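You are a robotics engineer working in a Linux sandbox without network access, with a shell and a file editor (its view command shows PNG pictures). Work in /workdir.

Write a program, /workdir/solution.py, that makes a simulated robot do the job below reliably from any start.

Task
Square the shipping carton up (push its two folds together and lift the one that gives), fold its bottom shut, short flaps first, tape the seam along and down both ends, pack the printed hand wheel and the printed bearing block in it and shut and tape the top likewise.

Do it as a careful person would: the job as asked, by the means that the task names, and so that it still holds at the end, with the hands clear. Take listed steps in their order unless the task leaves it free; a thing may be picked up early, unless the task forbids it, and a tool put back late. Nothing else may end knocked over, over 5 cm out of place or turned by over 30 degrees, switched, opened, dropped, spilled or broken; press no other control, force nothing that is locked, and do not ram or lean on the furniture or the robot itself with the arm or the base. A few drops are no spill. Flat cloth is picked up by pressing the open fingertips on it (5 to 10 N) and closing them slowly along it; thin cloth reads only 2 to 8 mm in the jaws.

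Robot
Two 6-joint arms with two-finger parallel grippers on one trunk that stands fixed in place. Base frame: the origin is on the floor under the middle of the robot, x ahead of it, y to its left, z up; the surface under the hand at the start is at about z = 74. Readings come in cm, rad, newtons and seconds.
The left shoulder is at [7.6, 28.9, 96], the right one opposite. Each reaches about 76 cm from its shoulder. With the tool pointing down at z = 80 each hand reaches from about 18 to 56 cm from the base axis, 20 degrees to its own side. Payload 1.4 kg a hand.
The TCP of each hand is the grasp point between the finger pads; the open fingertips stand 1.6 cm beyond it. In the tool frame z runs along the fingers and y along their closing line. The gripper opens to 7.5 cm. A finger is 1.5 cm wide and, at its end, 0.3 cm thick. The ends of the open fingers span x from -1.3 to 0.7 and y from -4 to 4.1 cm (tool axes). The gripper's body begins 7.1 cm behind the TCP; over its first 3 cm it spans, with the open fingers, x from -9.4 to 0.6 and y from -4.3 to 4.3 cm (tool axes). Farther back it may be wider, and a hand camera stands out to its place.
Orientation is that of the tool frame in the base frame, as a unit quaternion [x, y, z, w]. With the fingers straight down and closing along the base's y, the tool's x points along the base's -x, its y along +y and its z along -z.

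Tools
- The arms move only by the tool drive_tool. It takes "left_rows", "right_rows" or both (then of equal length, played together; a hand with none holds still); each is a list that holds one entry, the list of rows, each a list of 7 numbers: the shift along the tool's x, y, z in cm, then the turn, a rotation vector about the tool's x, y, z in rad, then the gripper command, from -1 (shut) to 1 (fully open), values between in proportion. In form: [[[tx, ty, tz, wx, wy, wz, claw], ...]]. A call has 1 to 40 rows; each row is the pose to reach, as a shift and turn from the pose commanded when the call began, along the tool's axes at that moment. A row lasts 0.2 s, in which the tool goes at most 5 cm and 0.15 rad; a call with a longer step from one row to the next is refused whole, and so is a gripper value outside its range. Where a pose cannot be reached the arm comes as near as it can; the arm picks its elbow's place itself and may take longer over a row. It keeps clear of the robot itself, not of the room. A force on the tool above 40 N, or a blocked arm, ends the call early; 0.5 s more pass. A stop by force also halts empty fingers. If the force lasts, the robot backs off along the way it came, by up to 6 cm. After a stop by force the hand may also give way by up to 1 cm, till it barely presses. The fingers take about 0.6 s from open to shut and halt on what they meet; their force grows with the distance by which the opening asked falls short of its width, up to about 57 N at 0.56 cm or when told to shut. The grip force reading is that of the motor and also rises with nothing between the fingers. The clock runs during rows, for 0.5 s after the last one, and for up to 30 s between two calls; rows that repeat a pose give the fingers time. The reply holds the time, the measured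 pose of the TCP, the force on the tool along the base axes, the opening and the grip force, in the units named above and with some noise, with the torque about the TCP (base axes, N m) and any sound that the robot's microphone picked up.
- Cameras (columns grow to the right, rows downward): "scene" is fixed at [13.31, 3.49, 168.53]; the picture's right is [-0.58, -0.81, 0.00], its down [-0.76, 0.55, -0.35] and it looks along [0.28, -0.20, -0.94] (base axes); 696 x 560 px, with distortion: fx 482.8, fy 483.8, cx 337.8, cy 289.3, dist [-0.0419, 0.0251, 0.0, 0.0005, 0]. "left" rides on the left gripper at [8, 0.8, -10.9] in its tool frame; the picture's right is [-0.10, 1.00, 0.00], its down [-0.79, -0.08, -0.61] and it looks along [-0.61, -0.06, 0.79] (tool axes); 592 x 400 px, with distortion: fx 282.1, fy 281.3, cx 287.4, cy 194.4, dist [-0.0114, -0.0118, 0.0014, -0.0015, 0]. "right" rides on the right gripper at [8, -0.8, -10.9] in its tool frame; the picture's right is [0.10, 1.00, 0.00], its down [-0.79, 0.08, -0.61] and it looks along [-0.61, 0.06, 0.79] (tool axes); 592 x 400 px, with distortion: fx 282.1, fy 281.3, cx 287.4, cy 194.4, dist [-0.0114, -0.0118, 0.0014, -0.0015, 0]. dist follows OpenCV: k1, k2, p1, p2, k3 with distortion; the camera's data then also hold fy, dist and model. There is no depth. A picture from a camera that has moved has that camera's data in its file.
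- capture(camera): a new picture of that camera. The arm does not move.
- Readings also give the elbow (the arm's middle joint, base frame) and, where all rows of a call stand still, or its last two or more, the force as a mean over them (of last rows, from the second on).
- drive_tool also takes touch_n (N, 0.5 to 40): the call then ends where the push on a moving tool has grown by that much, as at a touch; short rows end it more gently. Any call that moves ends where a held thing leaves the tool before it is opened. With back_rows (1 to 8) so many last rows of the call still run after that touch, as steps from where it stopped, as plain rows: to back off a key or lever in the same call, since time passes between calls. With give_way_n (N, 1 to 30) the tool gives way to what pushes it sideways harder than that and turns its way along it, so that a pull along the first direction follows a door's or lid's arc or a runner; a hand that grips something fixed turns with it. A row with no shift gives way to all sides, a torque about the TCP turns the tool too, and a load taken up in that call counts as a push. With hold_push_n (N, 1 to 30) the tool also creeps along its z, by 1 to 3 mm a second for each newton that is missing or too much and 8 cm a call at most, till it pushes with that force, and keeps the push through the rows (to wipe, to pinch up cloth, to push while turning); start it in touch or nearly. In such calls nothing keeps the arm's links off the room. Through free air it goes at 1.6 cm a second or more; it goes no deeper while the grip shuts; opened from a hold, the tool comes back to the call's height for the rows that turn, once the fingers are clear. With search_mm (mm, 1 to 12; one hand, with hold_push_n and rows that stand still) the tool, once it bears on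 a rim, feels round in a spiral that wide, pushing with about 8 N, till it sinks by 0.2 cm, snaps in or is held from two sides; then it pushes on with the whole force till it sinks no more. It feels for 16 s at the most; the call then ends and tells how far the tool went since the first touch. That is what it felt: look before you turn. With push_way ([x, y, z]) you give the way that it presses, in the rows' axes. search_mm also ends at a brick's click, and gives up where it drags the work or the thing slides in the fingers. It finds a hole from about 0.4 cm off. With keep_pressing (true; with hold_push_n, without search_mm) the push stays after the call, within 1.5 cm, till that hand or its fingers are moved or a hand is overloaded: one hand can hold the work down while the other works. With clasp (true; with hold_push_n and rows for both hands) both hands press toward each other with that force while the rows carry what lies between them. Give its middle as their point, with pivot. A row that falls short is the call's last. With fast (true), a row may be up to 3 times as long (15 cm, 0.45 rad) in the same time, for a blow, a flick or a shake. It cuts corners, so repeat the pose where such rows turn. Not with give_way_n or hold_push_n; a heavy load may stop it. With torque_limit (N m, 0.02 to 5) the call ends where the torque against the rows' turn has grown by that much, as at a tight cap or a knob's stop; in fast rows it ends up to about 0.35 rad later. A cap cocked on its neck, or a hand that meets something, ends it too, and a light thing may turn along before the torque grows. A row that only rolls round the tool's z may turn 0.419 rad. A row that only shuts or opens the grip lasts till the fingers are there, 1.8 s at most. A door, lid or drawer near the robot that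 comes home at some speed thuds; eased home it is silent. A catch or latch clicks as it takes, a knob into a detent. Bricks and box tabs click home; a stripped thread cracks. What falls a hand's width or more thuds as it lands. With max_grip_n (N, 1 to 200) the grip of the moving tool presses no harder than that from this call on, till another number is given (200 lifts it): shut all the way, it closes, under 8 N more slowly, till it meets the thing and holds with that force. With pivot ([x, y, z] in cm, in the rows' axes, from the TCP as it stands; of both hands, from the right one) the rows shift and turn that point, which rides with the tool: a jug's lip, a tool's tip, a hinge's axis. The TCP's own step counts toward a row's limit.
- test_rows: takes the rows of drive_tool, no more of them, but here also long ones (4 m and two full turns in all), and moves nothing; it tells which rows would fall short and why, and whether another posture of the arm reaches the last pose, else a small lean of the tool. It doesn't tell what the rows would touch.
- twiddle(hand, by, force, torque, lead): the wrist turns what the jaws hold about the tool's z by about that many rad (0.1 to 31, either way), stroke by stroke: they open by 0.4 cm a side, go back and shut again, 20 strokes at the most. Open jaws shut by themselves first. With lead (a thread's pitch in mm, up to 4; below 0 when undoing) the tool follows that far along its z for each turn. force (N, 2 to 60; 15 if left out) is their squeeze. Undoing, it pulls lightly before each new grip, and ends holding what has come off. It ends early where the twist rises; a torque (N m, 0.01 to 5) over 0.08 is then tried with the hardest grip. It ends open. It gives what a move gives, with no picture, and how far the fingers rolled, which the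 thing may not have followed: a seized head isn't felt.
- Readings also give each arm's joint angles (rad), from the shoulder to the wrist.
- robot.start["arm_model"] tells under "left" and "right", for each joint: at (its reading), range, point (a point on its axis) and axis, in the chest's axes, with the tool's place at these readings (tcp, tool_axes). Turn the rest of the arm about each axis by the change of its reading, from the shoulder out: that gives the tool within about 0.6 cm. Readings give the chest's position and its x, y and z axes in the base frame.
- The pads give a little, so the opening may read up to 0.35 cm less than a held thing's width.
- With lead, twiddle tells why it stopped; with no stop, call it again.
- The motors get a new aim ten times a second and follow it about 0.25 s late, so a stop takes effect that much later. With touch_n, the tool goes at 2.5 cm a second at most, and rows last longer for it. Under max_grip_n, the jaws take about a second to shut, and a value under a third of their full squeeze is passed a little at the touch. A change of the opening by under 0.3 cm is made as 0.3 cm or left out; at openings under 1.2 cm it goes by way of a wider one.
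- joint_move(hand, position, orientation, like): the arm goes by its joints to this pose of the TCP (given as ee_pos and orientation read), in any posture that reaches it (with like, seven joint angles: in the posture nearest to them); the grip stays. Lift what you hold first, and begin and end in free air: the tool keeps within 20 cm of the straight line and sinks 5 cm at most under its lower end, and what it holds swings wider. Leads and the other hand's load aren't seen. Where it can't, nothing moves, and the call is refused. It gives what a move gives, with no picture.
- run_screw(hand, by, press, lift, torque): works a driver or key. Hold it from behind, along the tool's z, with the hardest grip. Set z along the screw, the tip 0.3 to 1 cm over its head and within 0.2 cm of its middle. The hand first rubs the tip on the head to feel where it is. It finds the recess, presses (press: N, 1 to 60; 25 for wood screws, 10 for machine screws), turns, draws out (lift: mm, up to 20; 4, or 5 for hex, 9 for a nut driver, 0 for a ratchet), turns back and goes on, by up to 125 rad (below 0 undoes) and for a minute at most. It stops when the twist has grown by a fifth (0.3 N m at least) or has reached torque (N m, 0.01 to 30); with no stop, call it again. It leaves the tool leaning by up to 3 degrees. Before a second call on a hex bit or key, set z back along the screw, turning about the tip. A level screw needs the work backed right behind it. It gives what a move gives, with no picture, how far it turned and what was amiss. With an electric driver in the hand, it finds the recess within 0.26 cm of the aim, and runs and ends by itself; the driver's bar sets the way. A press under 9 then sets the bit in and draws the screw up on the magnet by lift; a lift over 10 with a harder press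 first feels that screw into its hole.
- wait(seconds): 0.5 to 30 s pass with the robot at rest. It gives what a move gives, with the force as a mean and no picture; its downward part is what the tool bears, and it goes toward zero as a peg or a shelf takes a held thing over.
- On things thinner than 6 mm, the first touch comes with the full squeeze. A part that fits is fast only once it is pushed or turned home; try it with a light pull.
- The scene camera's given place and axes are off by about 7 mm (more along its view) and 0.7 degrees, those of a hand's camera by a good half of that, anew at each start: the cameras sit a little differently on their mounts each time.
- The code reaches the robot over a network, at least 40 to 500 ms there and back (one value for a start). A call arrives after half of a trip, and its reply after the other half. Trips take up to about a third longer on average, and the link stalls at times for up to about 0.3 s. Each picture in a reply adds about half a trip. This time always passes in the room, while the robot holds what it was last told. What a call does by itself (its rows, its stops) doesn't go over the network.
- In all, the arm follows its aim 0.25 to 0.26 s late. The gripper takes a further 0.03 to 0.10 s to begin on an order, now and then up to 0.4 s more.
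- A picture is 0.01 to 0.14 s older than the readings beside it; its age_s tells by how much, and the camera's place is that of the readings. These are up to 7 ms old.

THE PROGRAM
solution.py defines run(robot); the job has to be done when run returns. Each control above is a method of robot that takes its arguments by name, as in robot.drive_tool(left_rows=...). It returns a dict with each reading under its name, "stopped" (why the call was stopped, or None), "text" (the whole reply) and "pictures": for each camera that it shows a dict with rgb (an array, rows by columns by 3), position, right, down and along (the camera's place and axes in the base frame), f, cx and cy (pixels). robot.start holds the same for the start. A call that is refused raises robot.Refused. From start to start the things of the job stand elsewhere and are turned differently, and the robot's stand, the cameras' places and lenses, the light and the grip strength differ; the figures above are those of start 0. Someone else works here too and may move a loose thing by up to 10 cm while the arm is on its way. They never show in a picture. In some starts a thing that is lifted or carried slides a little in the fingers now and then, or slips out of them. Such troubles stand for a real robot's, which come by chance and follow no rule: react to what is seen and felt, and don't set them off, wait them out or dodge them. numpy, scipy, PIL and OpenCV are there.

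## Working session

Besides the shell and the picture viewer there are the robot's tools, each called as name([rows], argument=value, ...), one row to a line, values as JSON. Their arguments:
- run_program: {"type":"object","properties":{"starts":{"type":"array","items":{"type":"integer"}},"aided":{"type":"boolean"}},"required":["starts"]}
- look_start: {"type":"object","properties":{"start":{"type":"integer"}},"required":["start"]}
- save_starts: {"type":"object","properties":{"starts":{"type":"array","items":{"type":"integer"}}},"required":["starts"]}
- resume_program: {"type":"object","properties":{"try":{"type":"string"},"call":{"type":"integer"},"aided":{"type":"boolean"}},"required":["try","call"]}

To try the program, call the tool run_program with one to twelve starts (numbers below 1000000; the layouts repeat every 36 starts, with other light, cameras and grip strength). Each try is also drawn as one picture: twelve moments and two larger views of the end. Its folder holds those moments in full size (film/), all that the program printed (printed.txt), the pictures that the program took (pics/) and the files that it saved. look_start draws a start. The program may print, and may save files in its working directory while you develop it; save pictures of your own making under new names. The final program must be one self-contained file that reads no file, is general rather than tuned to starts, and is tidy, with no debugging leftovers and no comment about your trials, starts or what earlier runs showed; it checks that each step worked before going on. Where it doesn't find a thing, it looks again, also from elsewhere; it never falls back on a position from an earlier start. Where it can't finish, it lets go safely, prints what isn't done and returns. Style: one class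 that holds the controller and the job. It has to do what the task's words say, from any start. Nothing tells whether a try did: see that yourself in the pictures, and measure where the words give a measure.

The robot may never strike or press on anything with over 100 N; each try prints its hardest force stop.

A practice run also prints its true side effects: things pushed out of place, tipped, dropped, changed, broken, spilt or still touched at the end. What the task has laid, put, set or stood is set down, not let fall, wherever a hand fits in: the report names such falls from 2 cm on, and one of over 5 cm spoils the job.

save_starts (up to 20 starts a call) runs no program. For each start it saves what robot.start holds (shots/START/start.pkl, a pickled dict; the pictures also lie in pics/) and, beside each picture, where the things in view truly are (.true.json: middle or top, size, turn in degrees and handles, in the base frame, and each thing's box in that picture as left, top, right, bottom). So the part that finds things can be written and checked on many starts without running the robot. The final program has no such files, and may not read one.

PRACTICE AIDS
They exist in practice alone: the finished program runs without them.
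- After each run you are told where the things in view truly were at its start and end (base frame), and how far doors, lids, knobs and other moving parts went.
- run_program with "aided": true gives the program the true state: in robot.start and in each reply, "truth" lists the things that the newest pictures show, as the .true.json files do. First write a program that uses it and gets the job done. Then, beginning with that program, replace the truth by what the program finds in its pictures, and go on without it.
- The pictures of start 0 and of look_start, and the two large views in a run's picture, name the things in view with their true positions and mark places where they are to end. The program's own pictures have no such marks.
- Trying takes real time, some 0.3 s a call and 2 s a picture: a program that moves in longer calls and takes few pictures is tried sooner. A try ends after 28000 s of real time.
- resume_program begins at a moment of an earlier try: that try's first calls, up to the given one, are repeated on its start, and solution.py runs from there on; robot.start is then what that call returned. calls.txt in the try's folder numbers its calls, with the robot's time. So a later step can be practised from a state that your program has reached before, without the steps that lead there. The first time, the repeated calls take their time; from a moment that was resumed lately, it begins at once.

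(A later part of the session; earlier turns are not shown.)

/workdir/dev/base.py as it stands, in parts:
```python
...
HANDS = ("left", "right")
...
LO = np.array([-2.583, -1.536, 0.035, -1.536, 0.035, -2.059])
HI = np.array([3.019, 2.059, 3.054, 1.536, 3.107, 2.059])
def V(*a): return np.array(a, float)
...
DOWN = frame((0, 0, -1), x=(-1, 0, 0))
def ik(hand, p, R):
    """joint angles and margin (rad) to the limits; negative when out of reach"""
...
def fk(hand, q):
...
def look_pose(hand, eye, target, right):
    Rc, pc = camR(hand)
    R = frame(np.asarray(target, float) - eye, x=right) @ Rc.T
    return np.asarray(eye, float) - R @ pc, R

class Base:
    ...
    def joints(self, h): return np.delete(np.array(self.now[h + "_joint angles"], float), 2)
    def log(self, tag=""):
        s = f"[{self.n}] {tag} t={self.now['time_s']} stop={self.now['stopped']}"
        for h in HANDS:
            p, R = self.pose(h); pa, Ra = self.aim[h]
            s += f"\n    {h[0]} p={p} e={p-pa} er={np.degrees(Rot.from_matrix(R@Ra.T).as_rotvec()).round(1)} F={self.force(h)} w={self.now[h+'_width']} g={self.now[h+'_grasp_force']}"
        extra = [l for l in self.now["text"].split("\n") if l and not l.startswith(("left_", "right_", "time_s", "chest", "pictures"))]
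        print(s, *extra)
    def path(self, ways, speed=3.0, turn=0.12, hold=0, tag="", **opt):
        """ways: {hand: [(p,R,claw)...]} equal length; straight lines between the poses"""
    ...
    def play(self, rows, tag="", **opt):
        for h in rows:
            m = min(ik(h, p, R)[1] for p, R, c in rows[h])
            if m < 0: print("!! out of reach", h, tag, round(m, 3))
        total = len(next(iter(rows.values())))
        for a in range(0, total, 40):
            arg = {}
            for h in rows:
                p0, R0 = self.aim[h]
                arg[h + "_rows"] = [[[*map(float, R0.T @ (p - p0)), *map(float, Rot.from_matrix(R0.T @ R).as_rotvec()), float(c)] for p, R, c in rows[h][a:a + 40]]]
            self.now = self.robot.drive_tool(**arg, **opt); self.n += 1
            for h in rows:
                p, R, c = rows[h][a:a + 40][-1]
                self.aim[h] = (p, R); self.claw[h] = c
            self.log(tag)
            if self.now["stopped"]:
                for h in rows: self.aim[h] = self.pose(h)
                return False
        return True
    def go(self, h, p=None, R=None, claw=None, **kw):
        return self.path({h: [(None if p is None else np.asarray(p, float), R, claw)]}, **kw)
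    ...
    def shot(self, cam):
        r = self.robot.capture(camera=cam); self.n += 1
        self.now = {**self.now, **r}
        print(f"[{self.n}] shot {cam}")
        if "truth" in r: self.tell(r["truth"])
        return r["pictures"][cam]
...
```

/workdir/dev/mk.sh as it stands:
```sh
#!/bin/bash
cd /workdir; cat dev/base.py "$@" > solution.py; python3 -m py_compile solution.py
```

```bash
cd /workdir; ls -R runs/004_start2 | head -70; cut -c1-400 runs/004_start2/printed.txt | head -50; cat runs/004_start2/calls.txt
```

```text
runs/004_start2:
calls.txt
film
film.png
pics
printed.txt
solution.py

runs/004_start2/film:
00_0s.png
01_0s.png
02_6s.png
03_6s.png
04_6s.png
05_6s.png
06_8s.png
07_8s.png
08_8s.png
09_8s.png
10_8s.png
11_8s.png

runs/004_start2/pics:
000_left.json
000_left.png
000_right.json
000_right.png
000_scene.json
000_scene.png
003_right.json
003_right.png
005_right.json
005_right.png
007_right.json
007_right.png
009_right.json
009_right.png
012_right.json
012_right.png
014_right.json
014_right.png
016_right.json
016_right.png
018_scene.json
018_scene.png
[{'name': 'shipping carton', 'centre': [40.9, -0.9, 74.2], 'size': [21.0, 9.6, 0.4], 'yaw': -79.0, 'tilt': 0, 'foot_top_z': [74.0, 74.3]}, {'name': 'printed hand wheel', 'centre': [60.6, 23.9, 75.5], 'size': [5.1, 5.1, 3.0], 'yaw': 101.0, 'tilt': 0, 'foot_top_z': [74.0, 77.0]}, {'name': 'shipping carton inside', 'top': [36.7, -1.8, 81.8], 'size': [19.8, 13.8], 'yaw': -79.0}, {'name': 'printed bear
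['Refused', 'start']
[1]  t=1.0 stop=None
    l p=[28.92 56.38 95.31] e=[-0.01  0.01  0.  ] er=[0. 0. 0.] F=[-0.6  0.3  0.7] w=7.5 g=0.0
    r p=[ 33.83 -10.02 100.12] e=[-0.17 -0.02  0.12] er=[-0.  -0.2 -0.1] F=[-3.2 -1.8 -2.4] w=7.5 g=0.0 right joints allow a turn about the tool's z of: [1.396, -2.793]
time_s: 1.0
left_ee_pos: [28.92, 56.38, 95.31]
left_orientation: [-0.001, 1.0, 0.004, -0.001]
left_wrist_force: [-0.6, 0.3, 0.7]
left_ft_torque: [0.03, 0.01, 0.01]
left_width: 7.5
left_grasp_force: 0.0
left_joint angles: [-0.764, 0.415, 0.0, 1.429, 1.292, 1.58, -0.763]
left_elbow: [15.11, 38.79, 120.2]
right_ee_pos: [33.83, -10.02, 100.12]
right_orientation: [0.001, 1.0, 0.003, 0.002]
right_wrist_force: [-3.2, -1.8, -2.4]
right_ft_torque: [0.01, -0.01, -0.04]
right_width: 7.5
right_grasp_force: 0.0
right_joint angles: [0.553, 0.424, 0.0, 1.223, 1.487, 1.567, 0.555]
right_elbow: [17.01, -23.21, 120.1]
right joints allow a turn about the tool's z of: [1.396, -2.793]
chest position: [0.02, 0.0, 96.01]
chest axes: [[1.0, 0.0, 0.0], [0.0, 1.0, 0.0], [0.0, 0.0, 1.0]]
dict_keys(['stopped', 'text', 'time_s', 'left_ee_pos', 'left_orientation', 'left_wrist_force', 'left_ft_torque', 'left_width', 'left_grasp_force', 'left_joint angles', 'left_elbow', 'right_ee_pos', 'right_orientation', 'right_wrist_force', 'right_ft_torque', 'right_width', 'right_grasp_force', 'right_joint angles', 'right_elbow', "right joints allow a turn about the tool's z of", 'chest position',
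(array([0.46, 1.01, 0.24, 1.56, 1.6 , 0.44]), np.float64(-0.13414848519932293))
!! out of reach right  -0.301
[2]  t=1.8 stop=None
    l p=[28.92 56.38 95.31] e=[-0.01  0.01  0.  ] er=[0. 0. 0.] F=[-0.1 -0.5 -0.5] w=7.5 g=0.1
    r p=[ 33.89 -10.04 101.09] e=[-17.06  -4.12   0.79] er=[-6.6 17.9 -0.8] F=[-3.3 -2.  -1.2] w=7.5 g=0.0 right hand out of reach, approached as far as the arm can: row 1 (row 1: joint 4 at its end (1 is at the shoulder); short by 1.9 cm and 0.0 rad) right joints allow a turn about the tool's z of: [1.396, -0.349]
[3] shot right
      truth: C@[40.9, -0.9, 74.2] y-79.0 t0; printed hand wheel@[60.6, 23.9, 75.5] y101.0 t0; printed bearing block@[36.4, 21.2, 75.7] y141.0 t0; back bottom flap=0.0; front bottom flap=0.0; left bottom flap=0.0; back wall=178.0; left wall=2.0; back top flap=0.0; front top flap=0.0; left top flap=0.0; red tape gun@[44.3, -34.9, 76.9] y5.0 t0; carton leaflet@[67.1, -2.8, 87.3] y-87.0 t0
(array([0.36, 1.09, 0.24, 1.57, 1.66, 0.45]), np.float64(-0.03037110770514717))
!! out of reach right  -0.301
[4]  t=2.7 stop=None
    l p=[28.92 56.38 95.31] e=[-0.01  0.01  0.  ] er=[0. 0. 0.] F=[0.5 0.3 0.5] w=7.5 g=0.0
    r p=[ 33.96 -10.   101.19] e=[-18.61   1.99   5.66] er=[-0.5 14.5  5.7] F=[-2.5 -1.1 -0.6] w=7.5 g=0.1 right hand out of reach, approached as far as the arm can: row 1 (row 1: joint 4 at its end (1 is at the shoulder); short by 3.0 cm and 0.0 rad) right joints allow a turn about the tool's z of: [1.396, -0.349]
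[5] shot right
      truth: C@[40.9, -0.9, 74.2] y-79.0 t0; printed hand wheel@[60.6, 23.9, 75.5] y101.0 t0; printed bearing block@[36.4, 21.2, 75.7] y141.0 t0; back bottom flap=0.0; front bottom flap=0.0; left bottom flap=0.0; back wall=178.0; left wall=2.0; back top flap=0.0; front top flap=0.0; left top flap=0.0; red tape gun@[44.3, -34.9, 76.9] y5.0 t0; carton leaflet@[67.1, -2.8, 87.3] y-87.0 t0
(array([-0.14,  0.51,  1.59,  1.15,  1.59, -0.04]), np.float64(0.3905286766651388))
!! out of reach right  -0.162
[6]  t=3.6 stop=None
    l p=[28.92 56.38 95.31] e=[-0.01  0.01  0.  ] er=[0. 0. 0.] F=[-0.3 -0.1  0.5] w=7.5 g=0.1
    r p=[ 33.95 -10.05 101.25] e=[-3.87 24.94 12.95] er=[ 0.8 -6.8  5.5] F=[2.3 0.4 1. ] w=7.5 g=0.0 right hand out of reach, approached as far as the arm can: row 1 (row 1: joint 4 at its end (1 is at the shoulder); short by 2.7 cm and 0.0 rad) right joints allow a turn about the tool's z of: [1.396, -0.349]
[7] shot right
      truth: C@[40.9, -0.9, 74.2] y-79.0 t0; printed hand wheel@[60.6, 23.9, 75.5] y101.0 t0; printed bearing block@[36.4, 21.2, 75.7] y141.0 t0; back bottom flap=0.0; front bottom flap=0.0; left bottom flap=0.0; back wall=178.0; left wall=2.0; back top flap=0.0; front top flap=0.0; left top flap=0.0; red tape gun@[44.3, -34.9, 76.9] y5.0 t0; carton leaflet@[67.1, -2.8, 87.3] y-87.0 t0
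(array([-0.05,  1.06,  0.85,  1.2 ,  1.57,  0.05]), np.float64(0.24032731760743645))
[8]  t=4.5 stop=None
    l p=[28.92 56.38 95.31] e=[-0.01  0.01  0.  ] er=[0. 0. 0.] F=[0.9 0.2 0.5] w=7.5 g=0.0
1 1.0 s drive_tool
2 1.8 s drive_tool
3 1.9 s capture
4 2.7 s drive_tool
5 2.8 s capture
6 3.6 s drive_tool
7 3.7 s capture
8 4.5 s drive_tool
9 4.7 s capture
10 5.5 s drive_tool
11 5.6 s capture
12 6.5 s drive_tool
13 6.5 s capture
14 7.4 s drive_tool
15 7.5 s capture
16 8.3 s drive_tool
17 8.3 s capture
```

```bash
cd /workdir; python3 - <<'E'
s=open('dev/base.py').read()
s=s.replace('''    def go(self, h, p=None''','''    def swing(self, goals, hold=1, tag="", speed=4.0, **opt):
        """goals: {hand: (p,R,claw)}; by the joints"""
        qs = {h: (np.clip(ik(h, *self.aim[h])[0], LO + .02, HI - .02), ik(h, g[0], g[1])[0]) for h, g in goals.items()}
        for h, g in goals.items():
            if ik(h, g[0], g[1])[1] < 0: print("!! swing goal out of reach", h, ik(h, g[0], g[1]))
        for n in range(1, 200):
            rows = {}; ok = True
            for h, (a, b) in qs.items():
                b = np.clip(b, LO + .02, HI - .02)
                c = self.claw[h] if len(goals[h]) < 3 or goals[h][2] is None else goals[h][2]
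                rows[h] = [(*fk(h, a + (b - a) * i / n)[:2], c) for i in range(1, n + 1)]
                prev = self.aim[h]
                for r in rows[h]:
                    if np.linalg.norm(r[0] - prev[0]) > speed or Rot.from_matrix(prev[1].T @ r[1]).magnitude() > 0.14: ok = False; break
                    prev = r
            if ok: break
        for h in rows: rows[h] += [rows[h][-1]] * hold
        return self.play(rows, tag, **opt)
    def go(self, h, p=None''')
s=s.replace('''"time_s", "chest", "pictures"))]''','''"time_s", "chest", "pictures")) and "joints allow" not in l]''')
s=s.replace('''            if self.now["stopped"]:''','''            if self.now["stopped"] or "out of reach" in self.now["text"]:''')
s=s.replace('''    def log(self, tag=""):
        s = f"[{self.n}] {tag} t={self.now['time_s']} stop={self.now['stopped']}"
        for h in HANDS:''','''    def log(self, tag="", hands=HANDS):
        s = f"[{self.n}] {tag} t={self.now['time_s']} stop={self.now['stopped']}"
        for h in hands:''').replace("            self.log(tag)\n","            self.log(tag, rows)\n")
open('dev/base.py','w').write(s)
E
cat > dev/e1.py <<'E'
def run(robot):
    b = Base(robot)
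    for h,e,t,r in [('right',V(38,-10,106),V(67,-3,90),V(0,1,0)),('right',V(38,-14,103),V(63,-14,88),V(0,1,0)),('right',V(31,-35,100),V(47,-35,74),V(0,1,0)),('right',V(44,-32,96),V(58,-32,76),V(0,1,0)),('right',V(47,-16,93),V(58,-32,77),V(1,.7,0)),('right',V(48,-17,89),V(58,-29,77),V(1,.7,0)),('right',V(42,-26,100),V(58,-32,77),V(0,1,0)),('right',V(44,-46,95),V(58,-32,77),V(-1,1,0))]:
        p,R=look_pose(h,e,t,r)
        b.swing({h:(p,R,1)},hold=2)
        b.shot(h)
    b.swing({"right": (V(30,-55,96), DOWN)})
    b.shot("scene")
E
dev/mk.sh dev/e1.py
cat > dev/mont.py <<'E'
import sys, cv2, numpy as np, os
# usage: mont.py out cols scale files...
out, cols, sc = sys.argv[1], int(sys.argv[2]), float(sys.argv[3])
ims=[]
for f in sys.argv[4:]:
    im=cv2.imread(f); im=cv2.resize(im,None,fx=sc,fy=sc,interpolation=cv2.INTER_CUBIC if sc>1 else cv2.INTER_AREA)
    cv2.putText(im,os.path.basename(f)[:-4],(5,20),0,0.6,(0,0,255),2); ims.append(im)
H=max(i.shape[0] for i in ims);W=max(i.shape[1] for i in ims)
ims=[cv2.copyMakeBorder(i,0,H-i.shape[0],0,W-i.shape[1],0) for i in ims]
while len(ims)%cols: ims.append(np.zeros_like(ims[0]))
cv2.imwrite(out,np.vstack([np.hstack(ims[i:i+cols]) for i in range(0,len(ims),cols)]))
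E
```

```text
(no output)
```

run_program(starts=[2])

```text
start 2: the program ran to its end; ended at 20 s after 18 calls; force stops 0; side effects: none; picture: runs/005_start2/film.png
truly, at the start (base frame, cm): shipping carton middle [40.9, -0.9, 74.2], turned -79.0 degrees; printed hand wheel middle [60.6, 23.9, 75.5], turned 101.0 degrees; shipping carton inside top [36.7, -1.8, 81.8], turned -79.0 degrees; printed bearing block middle [36.4, 21.2, 75.7], turned 141.0 degrees; shipping carton front bottom flap middle [32.4, -2.6, 74.2], turned to 0.0 degrees (shut 90.0, open 0.0); shipping carton back bottom flap middle [35.3, -17.3, 75.1], turned to 0.0 degrees (shut 90.0, open 0.0); shipping carton left bottom flap middle [32.2, 0.4, 74.8], turned to 0.0 degrees (shut 90.0, open 0.0); shipping carton back wall middle [43.8, -15.6, 75.1], turned to 178.0 degrees (shut 90.0, open 0.0); shipping carton left wall middle [40.3, 2.0, 74.8], turned to 2.0 degrees (shut 90.0, open 0.0); shipping carton front top flap middle [49.3, 0.8, 74.2], turned to 0.0 degrees (shut 90.0, open 0.0); shipping carton left top flap middle [48.3, 3.7, 74.8], turned to 0.0 degrees (shut 90.0, open 0.0); shipping carton back top flap middle [52.3, -13.9, 75.1], turned to 0.0 degrees (shut 90.0, open 0.0); red tape gun middle [44.3, -34.9, 76.9], turned 5.0 degrees; carton leaflet middle [67.1, -2.8, 87.3], turned -87.0 degrees
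truly, at the end (base frame, cm): shipping carton middle [40.9, -0.9, 74.2], turned -79.0 degrees; printed hand wheel middle [60.6, 23.9, 75.5], turned 101.0 degrees; shipping carton inside top [36.7, -1.8, 81.8], turned -79.0 degrees; printed bearing block middle [36.4, 21.2, 75.7], turned 141.0 degrees; stepper driver middle [37.7, -59.5, 75.1], turned -90.0 degrees; stepper driver middle [41.5, -54.0, 75.1], turned 82.0 degrees; stepper driver middle [45.2, -59.5, 75.1], turned -98.0 degrees; stepper driver middle [48.9, -54.0, 75.1], turned -5.0 degrees; fan mount middle [34.2, -76.0, 74.7], turned -90.0 degrees; stepper driver middle [52.7, -59.5, 75.1], turned 100.0 degrees; red tape gun middle [44.3, -34.9, 76.9], turned 5.0 degrees; control unit middle [48.2, -76.0, 78.6], turned -90.0 degrees; shipping carton right bottom flap middle [36.3, -20.2, 74.4], turned to -0.0 degrees (shut 90.0, open 0.0); shipping carton back bottom flap middle [35.3, -17.3, 75.1], turned to 0.0 degrees (shut 90.0, open 0.0); shipping carton right wall middle [44.4, -18.6, 74.4], turned to 2.0 degrees (shut 90.0, open 0.0); yellow fuse middle [45.2, -92.0, 75.4], turned -90.0 degrees
truly, parts that move: shipping carton front bottom flap turns from 90 (shut) to 0 (open) degrees: 0 at the start, 0 to 0 on the way, 0 at the end; shipping carton back bottom flap turns from 90 (shut) to 0 (open) degrees: 0 at the start, 0 to 0 on the way, 0 at the end; shipping carton left bottom flap turns from 90 (shut) to 0 (open) degrees: 0 at the start, 0 to 0 on the way, 0 at the end; shipping carton back wall turns from 90 (shut) to 0 (open) degrees: 178 at the start, 178 to 178 on the way, 178 at the end; shipping carton left wall turns from 90 (shut) to 0 (open) degrees: 2 at the start, 2 to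 2 on the way, 2 at the end; shipping carton front top flap turns from 90 (shut) to 0 (open) degrees: 0 at the start, 0 to 0 on the way, 0 at the end; shipping carton left top flap turns from 90 (shut) to 0 (open) degrees: 0 at the start, 0 to 0 on the way, 0 at the end; shipping carton back top flap turns from 90 (shut) to 0 (open) degrees: 0 at the start, 0 to 0 on the way, 0 at the end
[1]  t=2.0 stop=None
    r p=[49.22 -7.18 99.43] e=[-0.22  0.01  0.12] er=[0.1 0.  0.1] F=[-3.3 -1.1 -1.7] w=7.5 g=0.1
[2] shot right
[3]  t=3.5 stop=None
    r p=[ 49.3  -14.02  95.77] e=[-0.14 -0.03  0.02] er=[-0.1  0.2  0.1] F=[3.7 0.9 0.8] w=7.5 g=0.0
[4] shot right
[5]  t=6.2 stop=None
    r p=[ 37.95 -35.11  88.49] e=[ 0.13 -0.12  0.19] er=[-0.2  0.  -0.2] F=[ 0.2 -0.4  0.2] w=7.5 g=0.0
[6] shot right
[7]  t=8.3 stop=None
    r p=[ 51.77 -32.17  84.68] e=[ 0.28 -0.18 -0.04] er=[-0.1 -0.1  0.2] F=[-4.8 -0.2 -0.2] w=7.5 g=0.0
[8] shot right
[9]  t=11.0 stop=None
    r p=[ 52.72 -24.44  84.06] e=[-0.09 -0.01 -0.07] er=[0.1 0.2 0.3] F=[-1.  -0.6 -0.8] w=7.5 g=0.1
[10] shot right
[11]  t=12.5 stop=None
    r p=[ 54.67 -25.03  80.61] e=[-0.1   0.05  0.12] er=[ 0.  -0.  -0.2] F=[-1.6 -0.3  0.9] w=7.5 g=0.1
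[12] shot right
[13]  t=15.0 stop=None
    r p=[ 49.32 -28.91  89.  ] e=[ 0.03 -0.09  0.06] er=[-0.1 -0.1 -0.2] F=[-4.3  1.   0. ] w=7.5 g=0.1
[14] shot right
[15]  t=17.7 stop=None
    r p=[ 50.93 -39.07  85.46] e=[ 0.01 -0.01 -0.19] er=[-0.1  0.1 -0.2] F=[ 3.1  0.5 -0.9] w=7.5 g=0.0
[16] shot right
[17]  t=20.2 stop=None
    r p=[ 30.02 -55.02  96.01] e=[ 0.02 -0.02  0.01] er=[0.1 0.  0.2] F=[ 1.2 -1.7  0.9] w=7.5 g=0.0
[18] shot scene
```

```bash
cd /workdir; python3 dev/mont.py /tmp/a.png 3 1.1 runs/005_start2/pics/0{03,05,07,09,11,13,15,17}_right.png; ls runs/005_start2/pics
```

```text
000_left.json
000_left.png
000_right.json
000_right.png
000_scene.json
000_scene.png
002_right.json
002_right.png
004_right.json
004_right.png
007_right.json
007_right.png
009_right.json
009_right.png
011_right.json
011_right.png
014_right.json
014_right.png
016_right.json
016_right.png
019_right.json
019_right.png
021_scene.json
021_scene.png[ WARN:0@0.007] global loadsave.cpp:275 findDecoder imread_('runs/005_start2/pics/003_right.png'): can't open/read file: check file path/integrity
Traceback (most recent call last):
  File "/workdir/dev/mont.py", line 6, in <module>
    im=cv2.imread(f); im=cv2.resize(im,None,fx=sc,fy=sc,interpolation=cv2.INTER_CUBIC if sc>1 else cv2.INTER_AREA)
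                         ~~~~~~~~~~^^^^^^^^^^^^^^^^^^^^^^^^^^^^^^^^^^^^^^^^^^^^^^^^^^^^^^^^^^^^^^^^^^^^^^^^^^^^^^^
cv2.error: OpenCV(4.12.0) /io/opencv/modules/imgproc/src/resize.cpp:4208: error: (-215:Assertion failed) !ssize.empty() in function 'resize'
```

View /tmp/a.png

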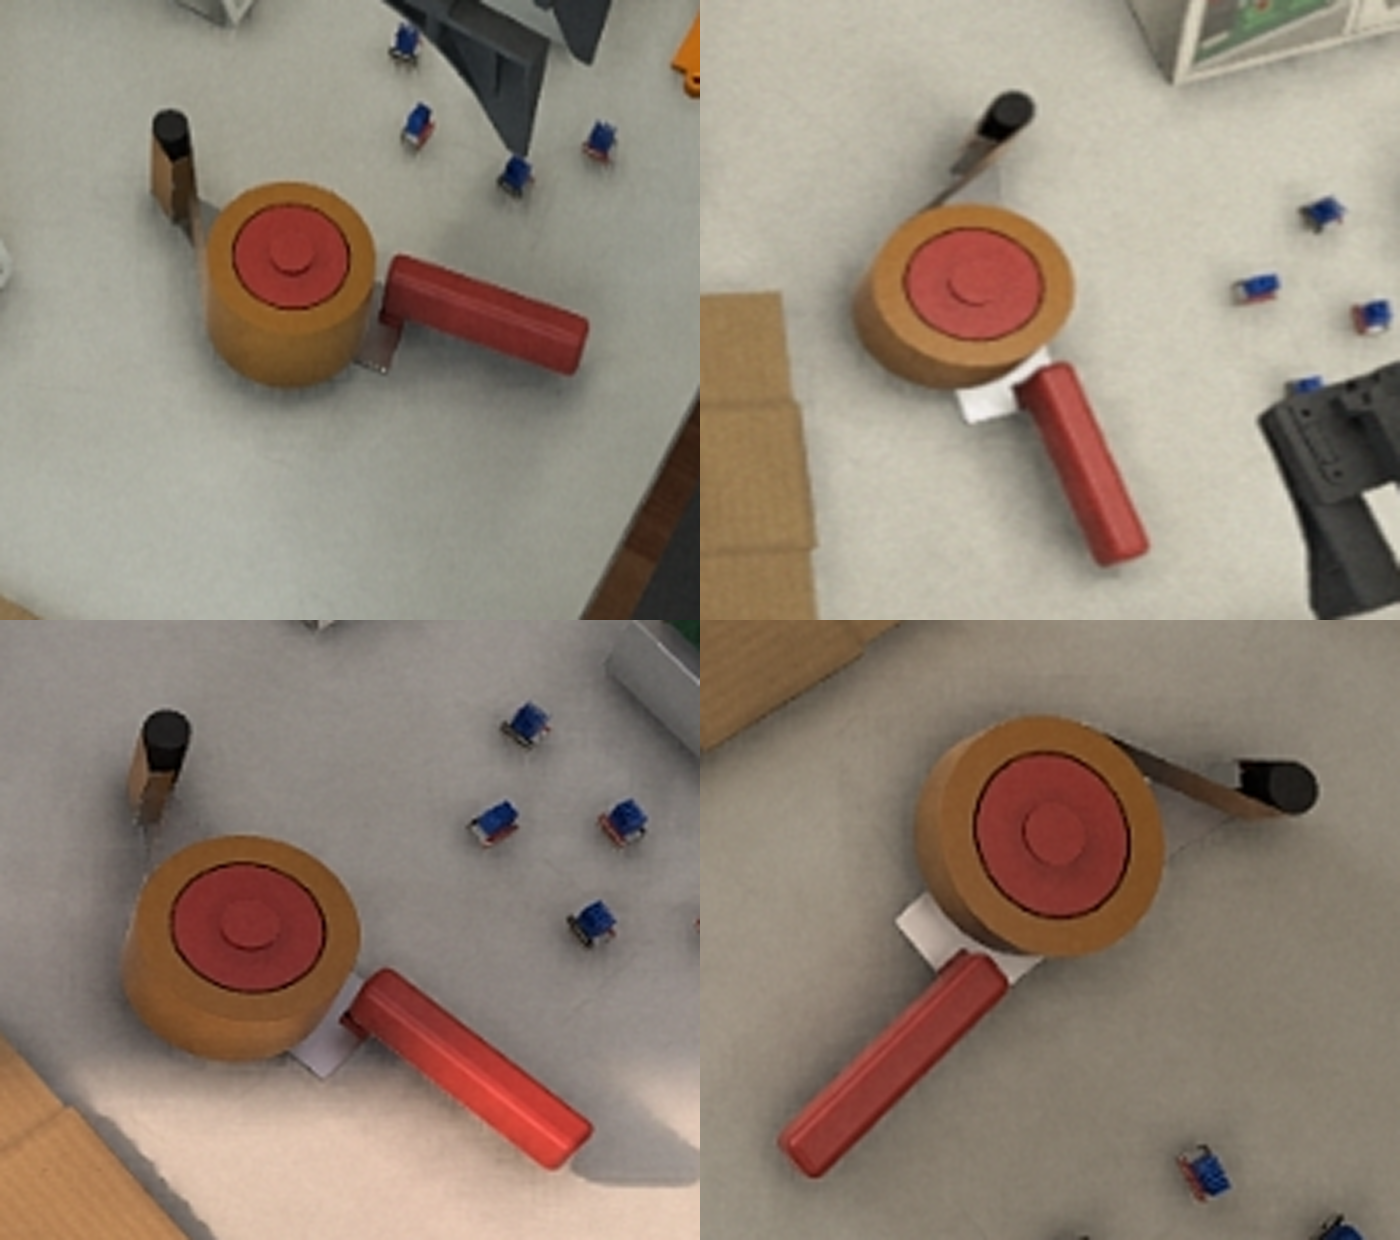

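View /workdir/runs/005_start2/film.png

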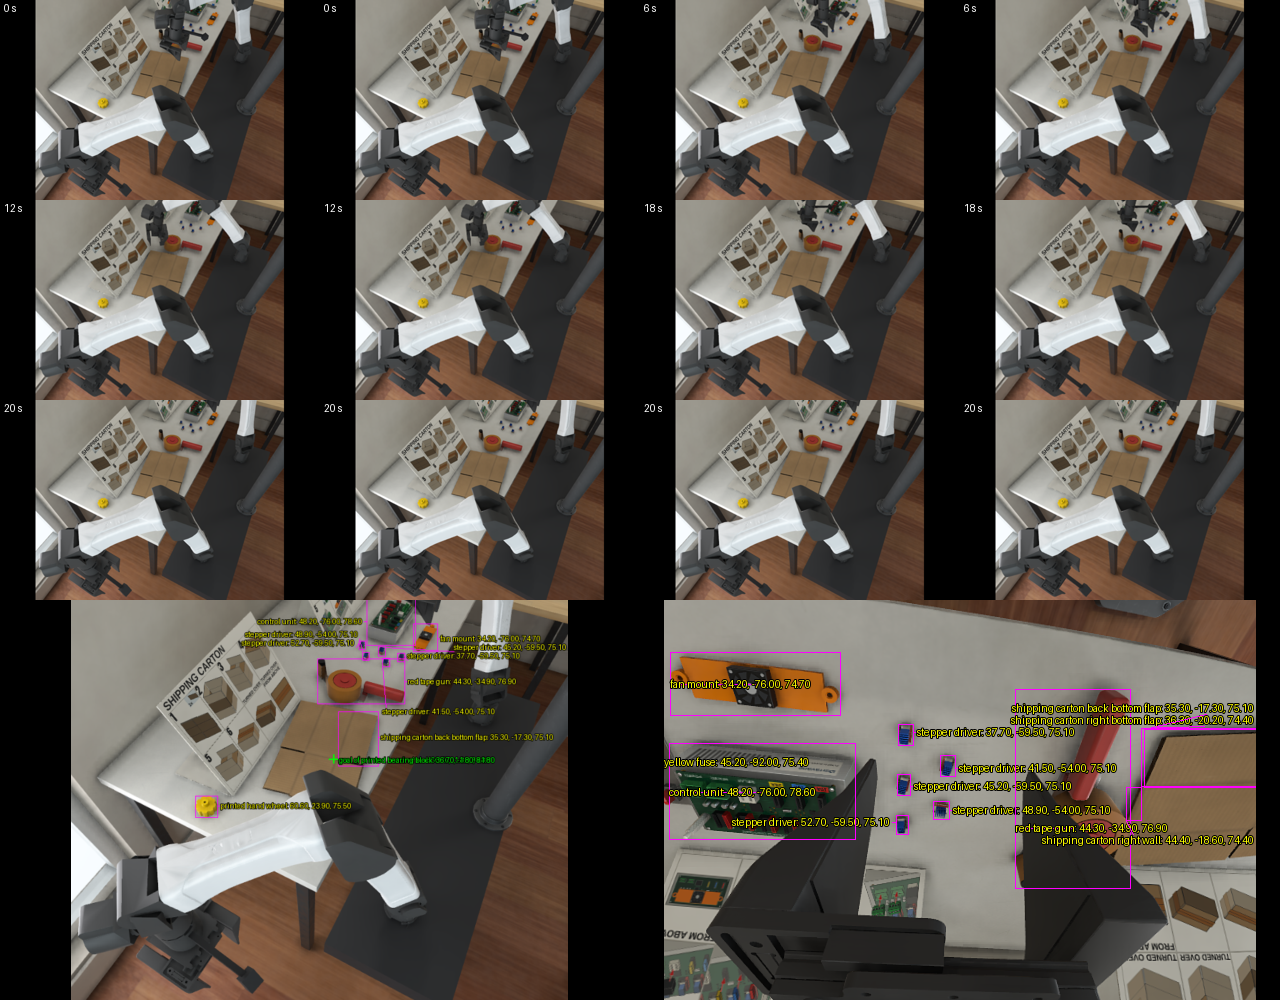

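```bash
cd /workdir; python3 dev/mont.py /tmp/a.png 3 1.1 $(ls runs/005_start2/pics/*_right.png | tail -n +2)
```

```text
(no output)
```

View /tmp/a.png

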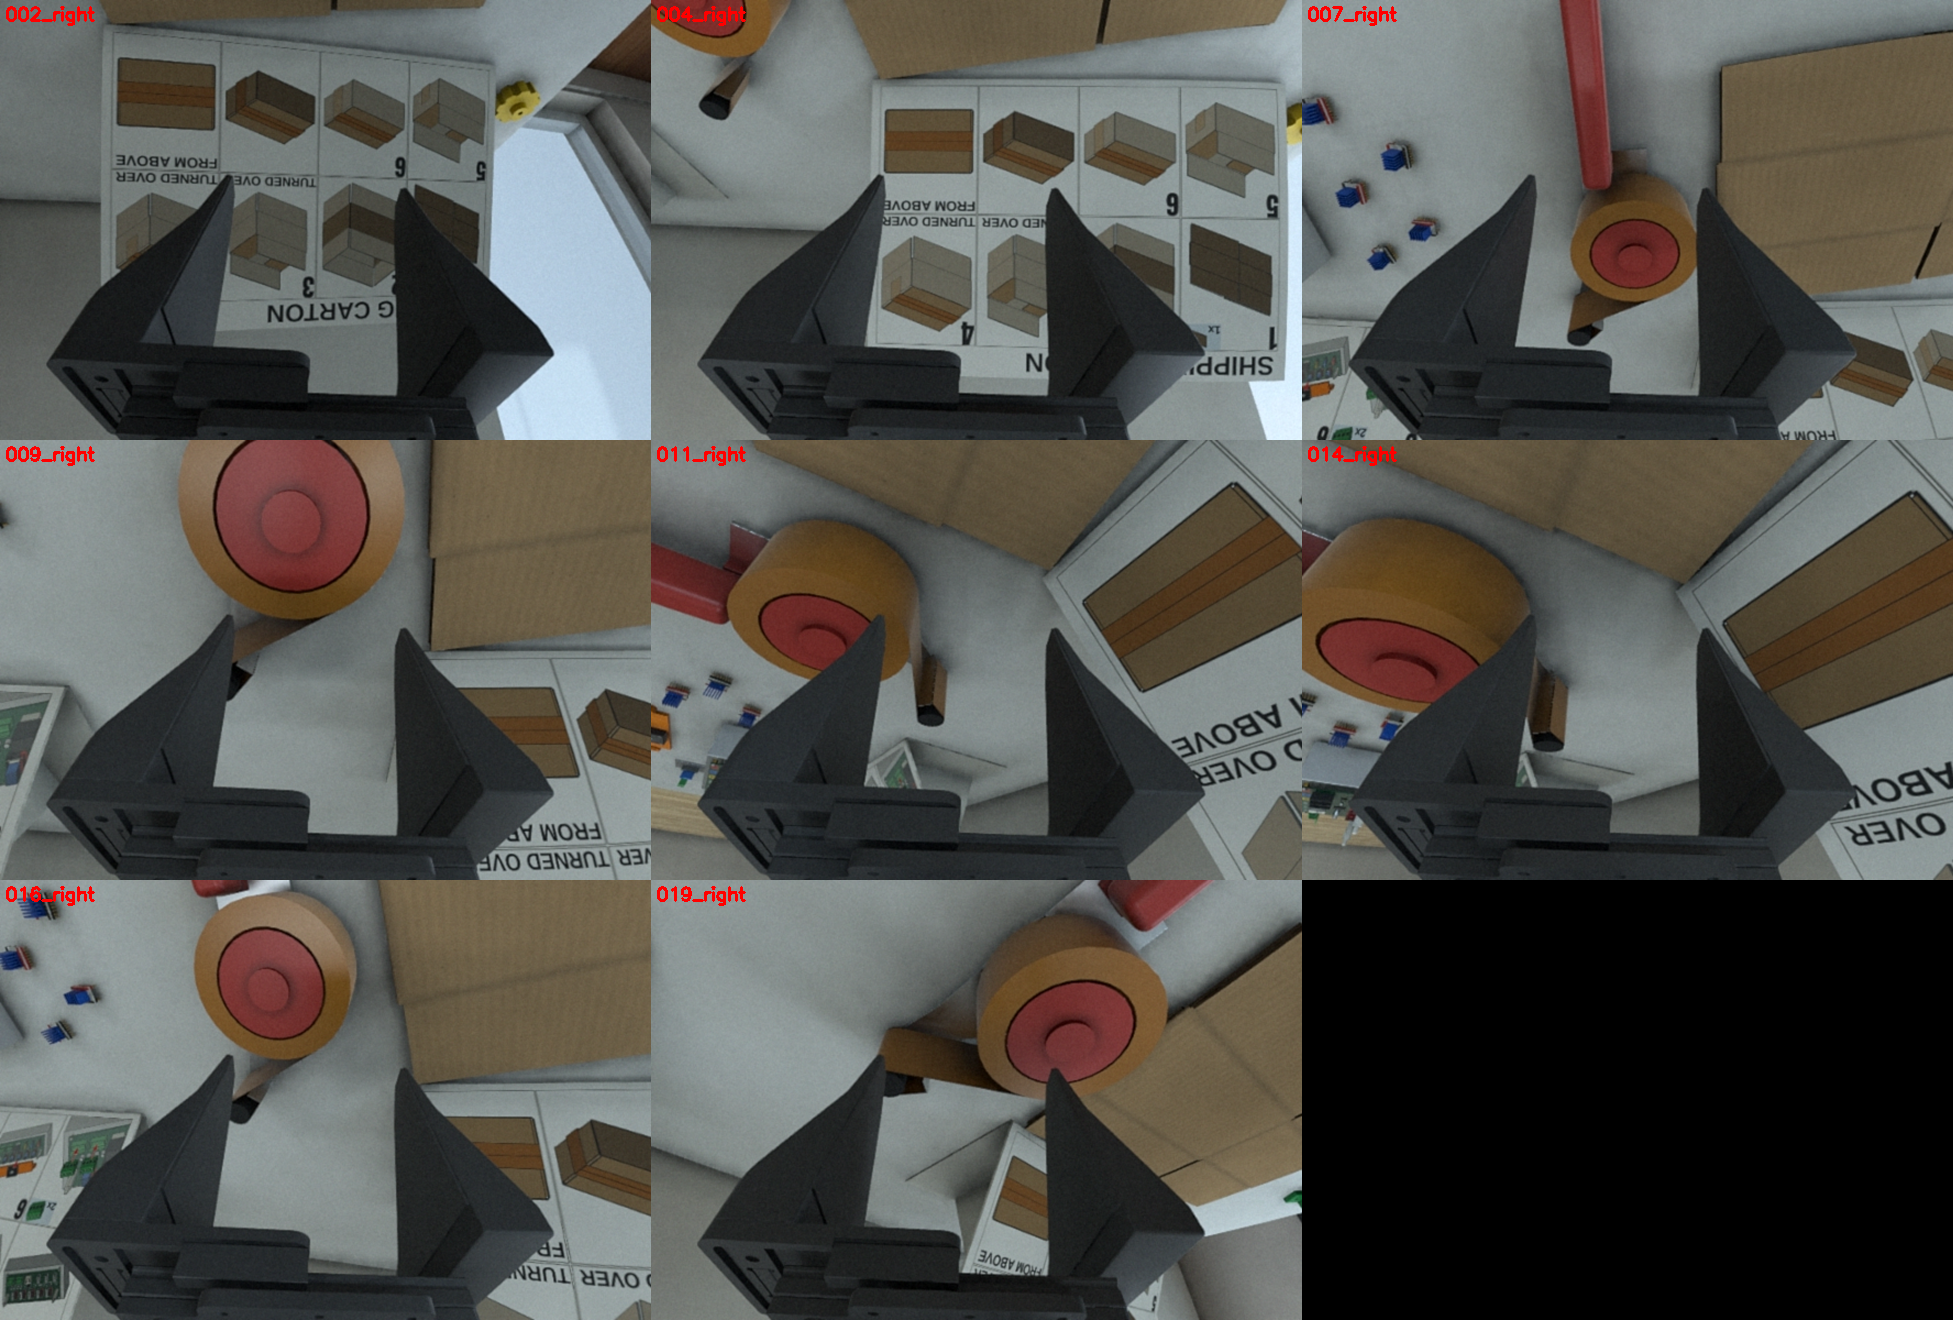

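```bash
cd /workdir; python3 - <<'E'
import cv2, numpy as np, pickle
def L(n): return cv2.imread(f'runs/005_start2/pics/{n:03d}_right.png')
def crop(im,x0,y0,x1,y1,s,g=1.6): return cv2.resize(np.clip(im[y0:y1,x0:x1]*g,0,255).astype(np.uint8)[::-1,::-1],None,fx=s,fy=s,interpolation=cv2.INTER_CUBIC)
a=crop(L(4),195,65,590,350,3)
d=pickle.load(open('shots/33/start.pkl','rb'))['pictures']['scene']['rgb'][:,:,::-1]
b=cv2.resize(d[0:285,0:395],None,fx=3,fy=3,interpolation=cv2.INTER_CUBIC)
cv2.imwrite('/tmp/a.png',np.vstack([a,b]))
ims=[crop(L(11),200,150,320,280,5,2),crop(L(14),170,160,290,290,5,2),crop(L(19),180,100,300,230,5,2),crop(L(7),210,210,330,340,5,2),crop(L(16),170,120,290,250,5,2),crop(L(9),180,130,300,260,5,2)]
cv2.imwrite('/tmp/b.png',np.vstack([np.hstack(ims[:3]),np.hstack(ims[3:])]))
E
```

```text
(no output)
```

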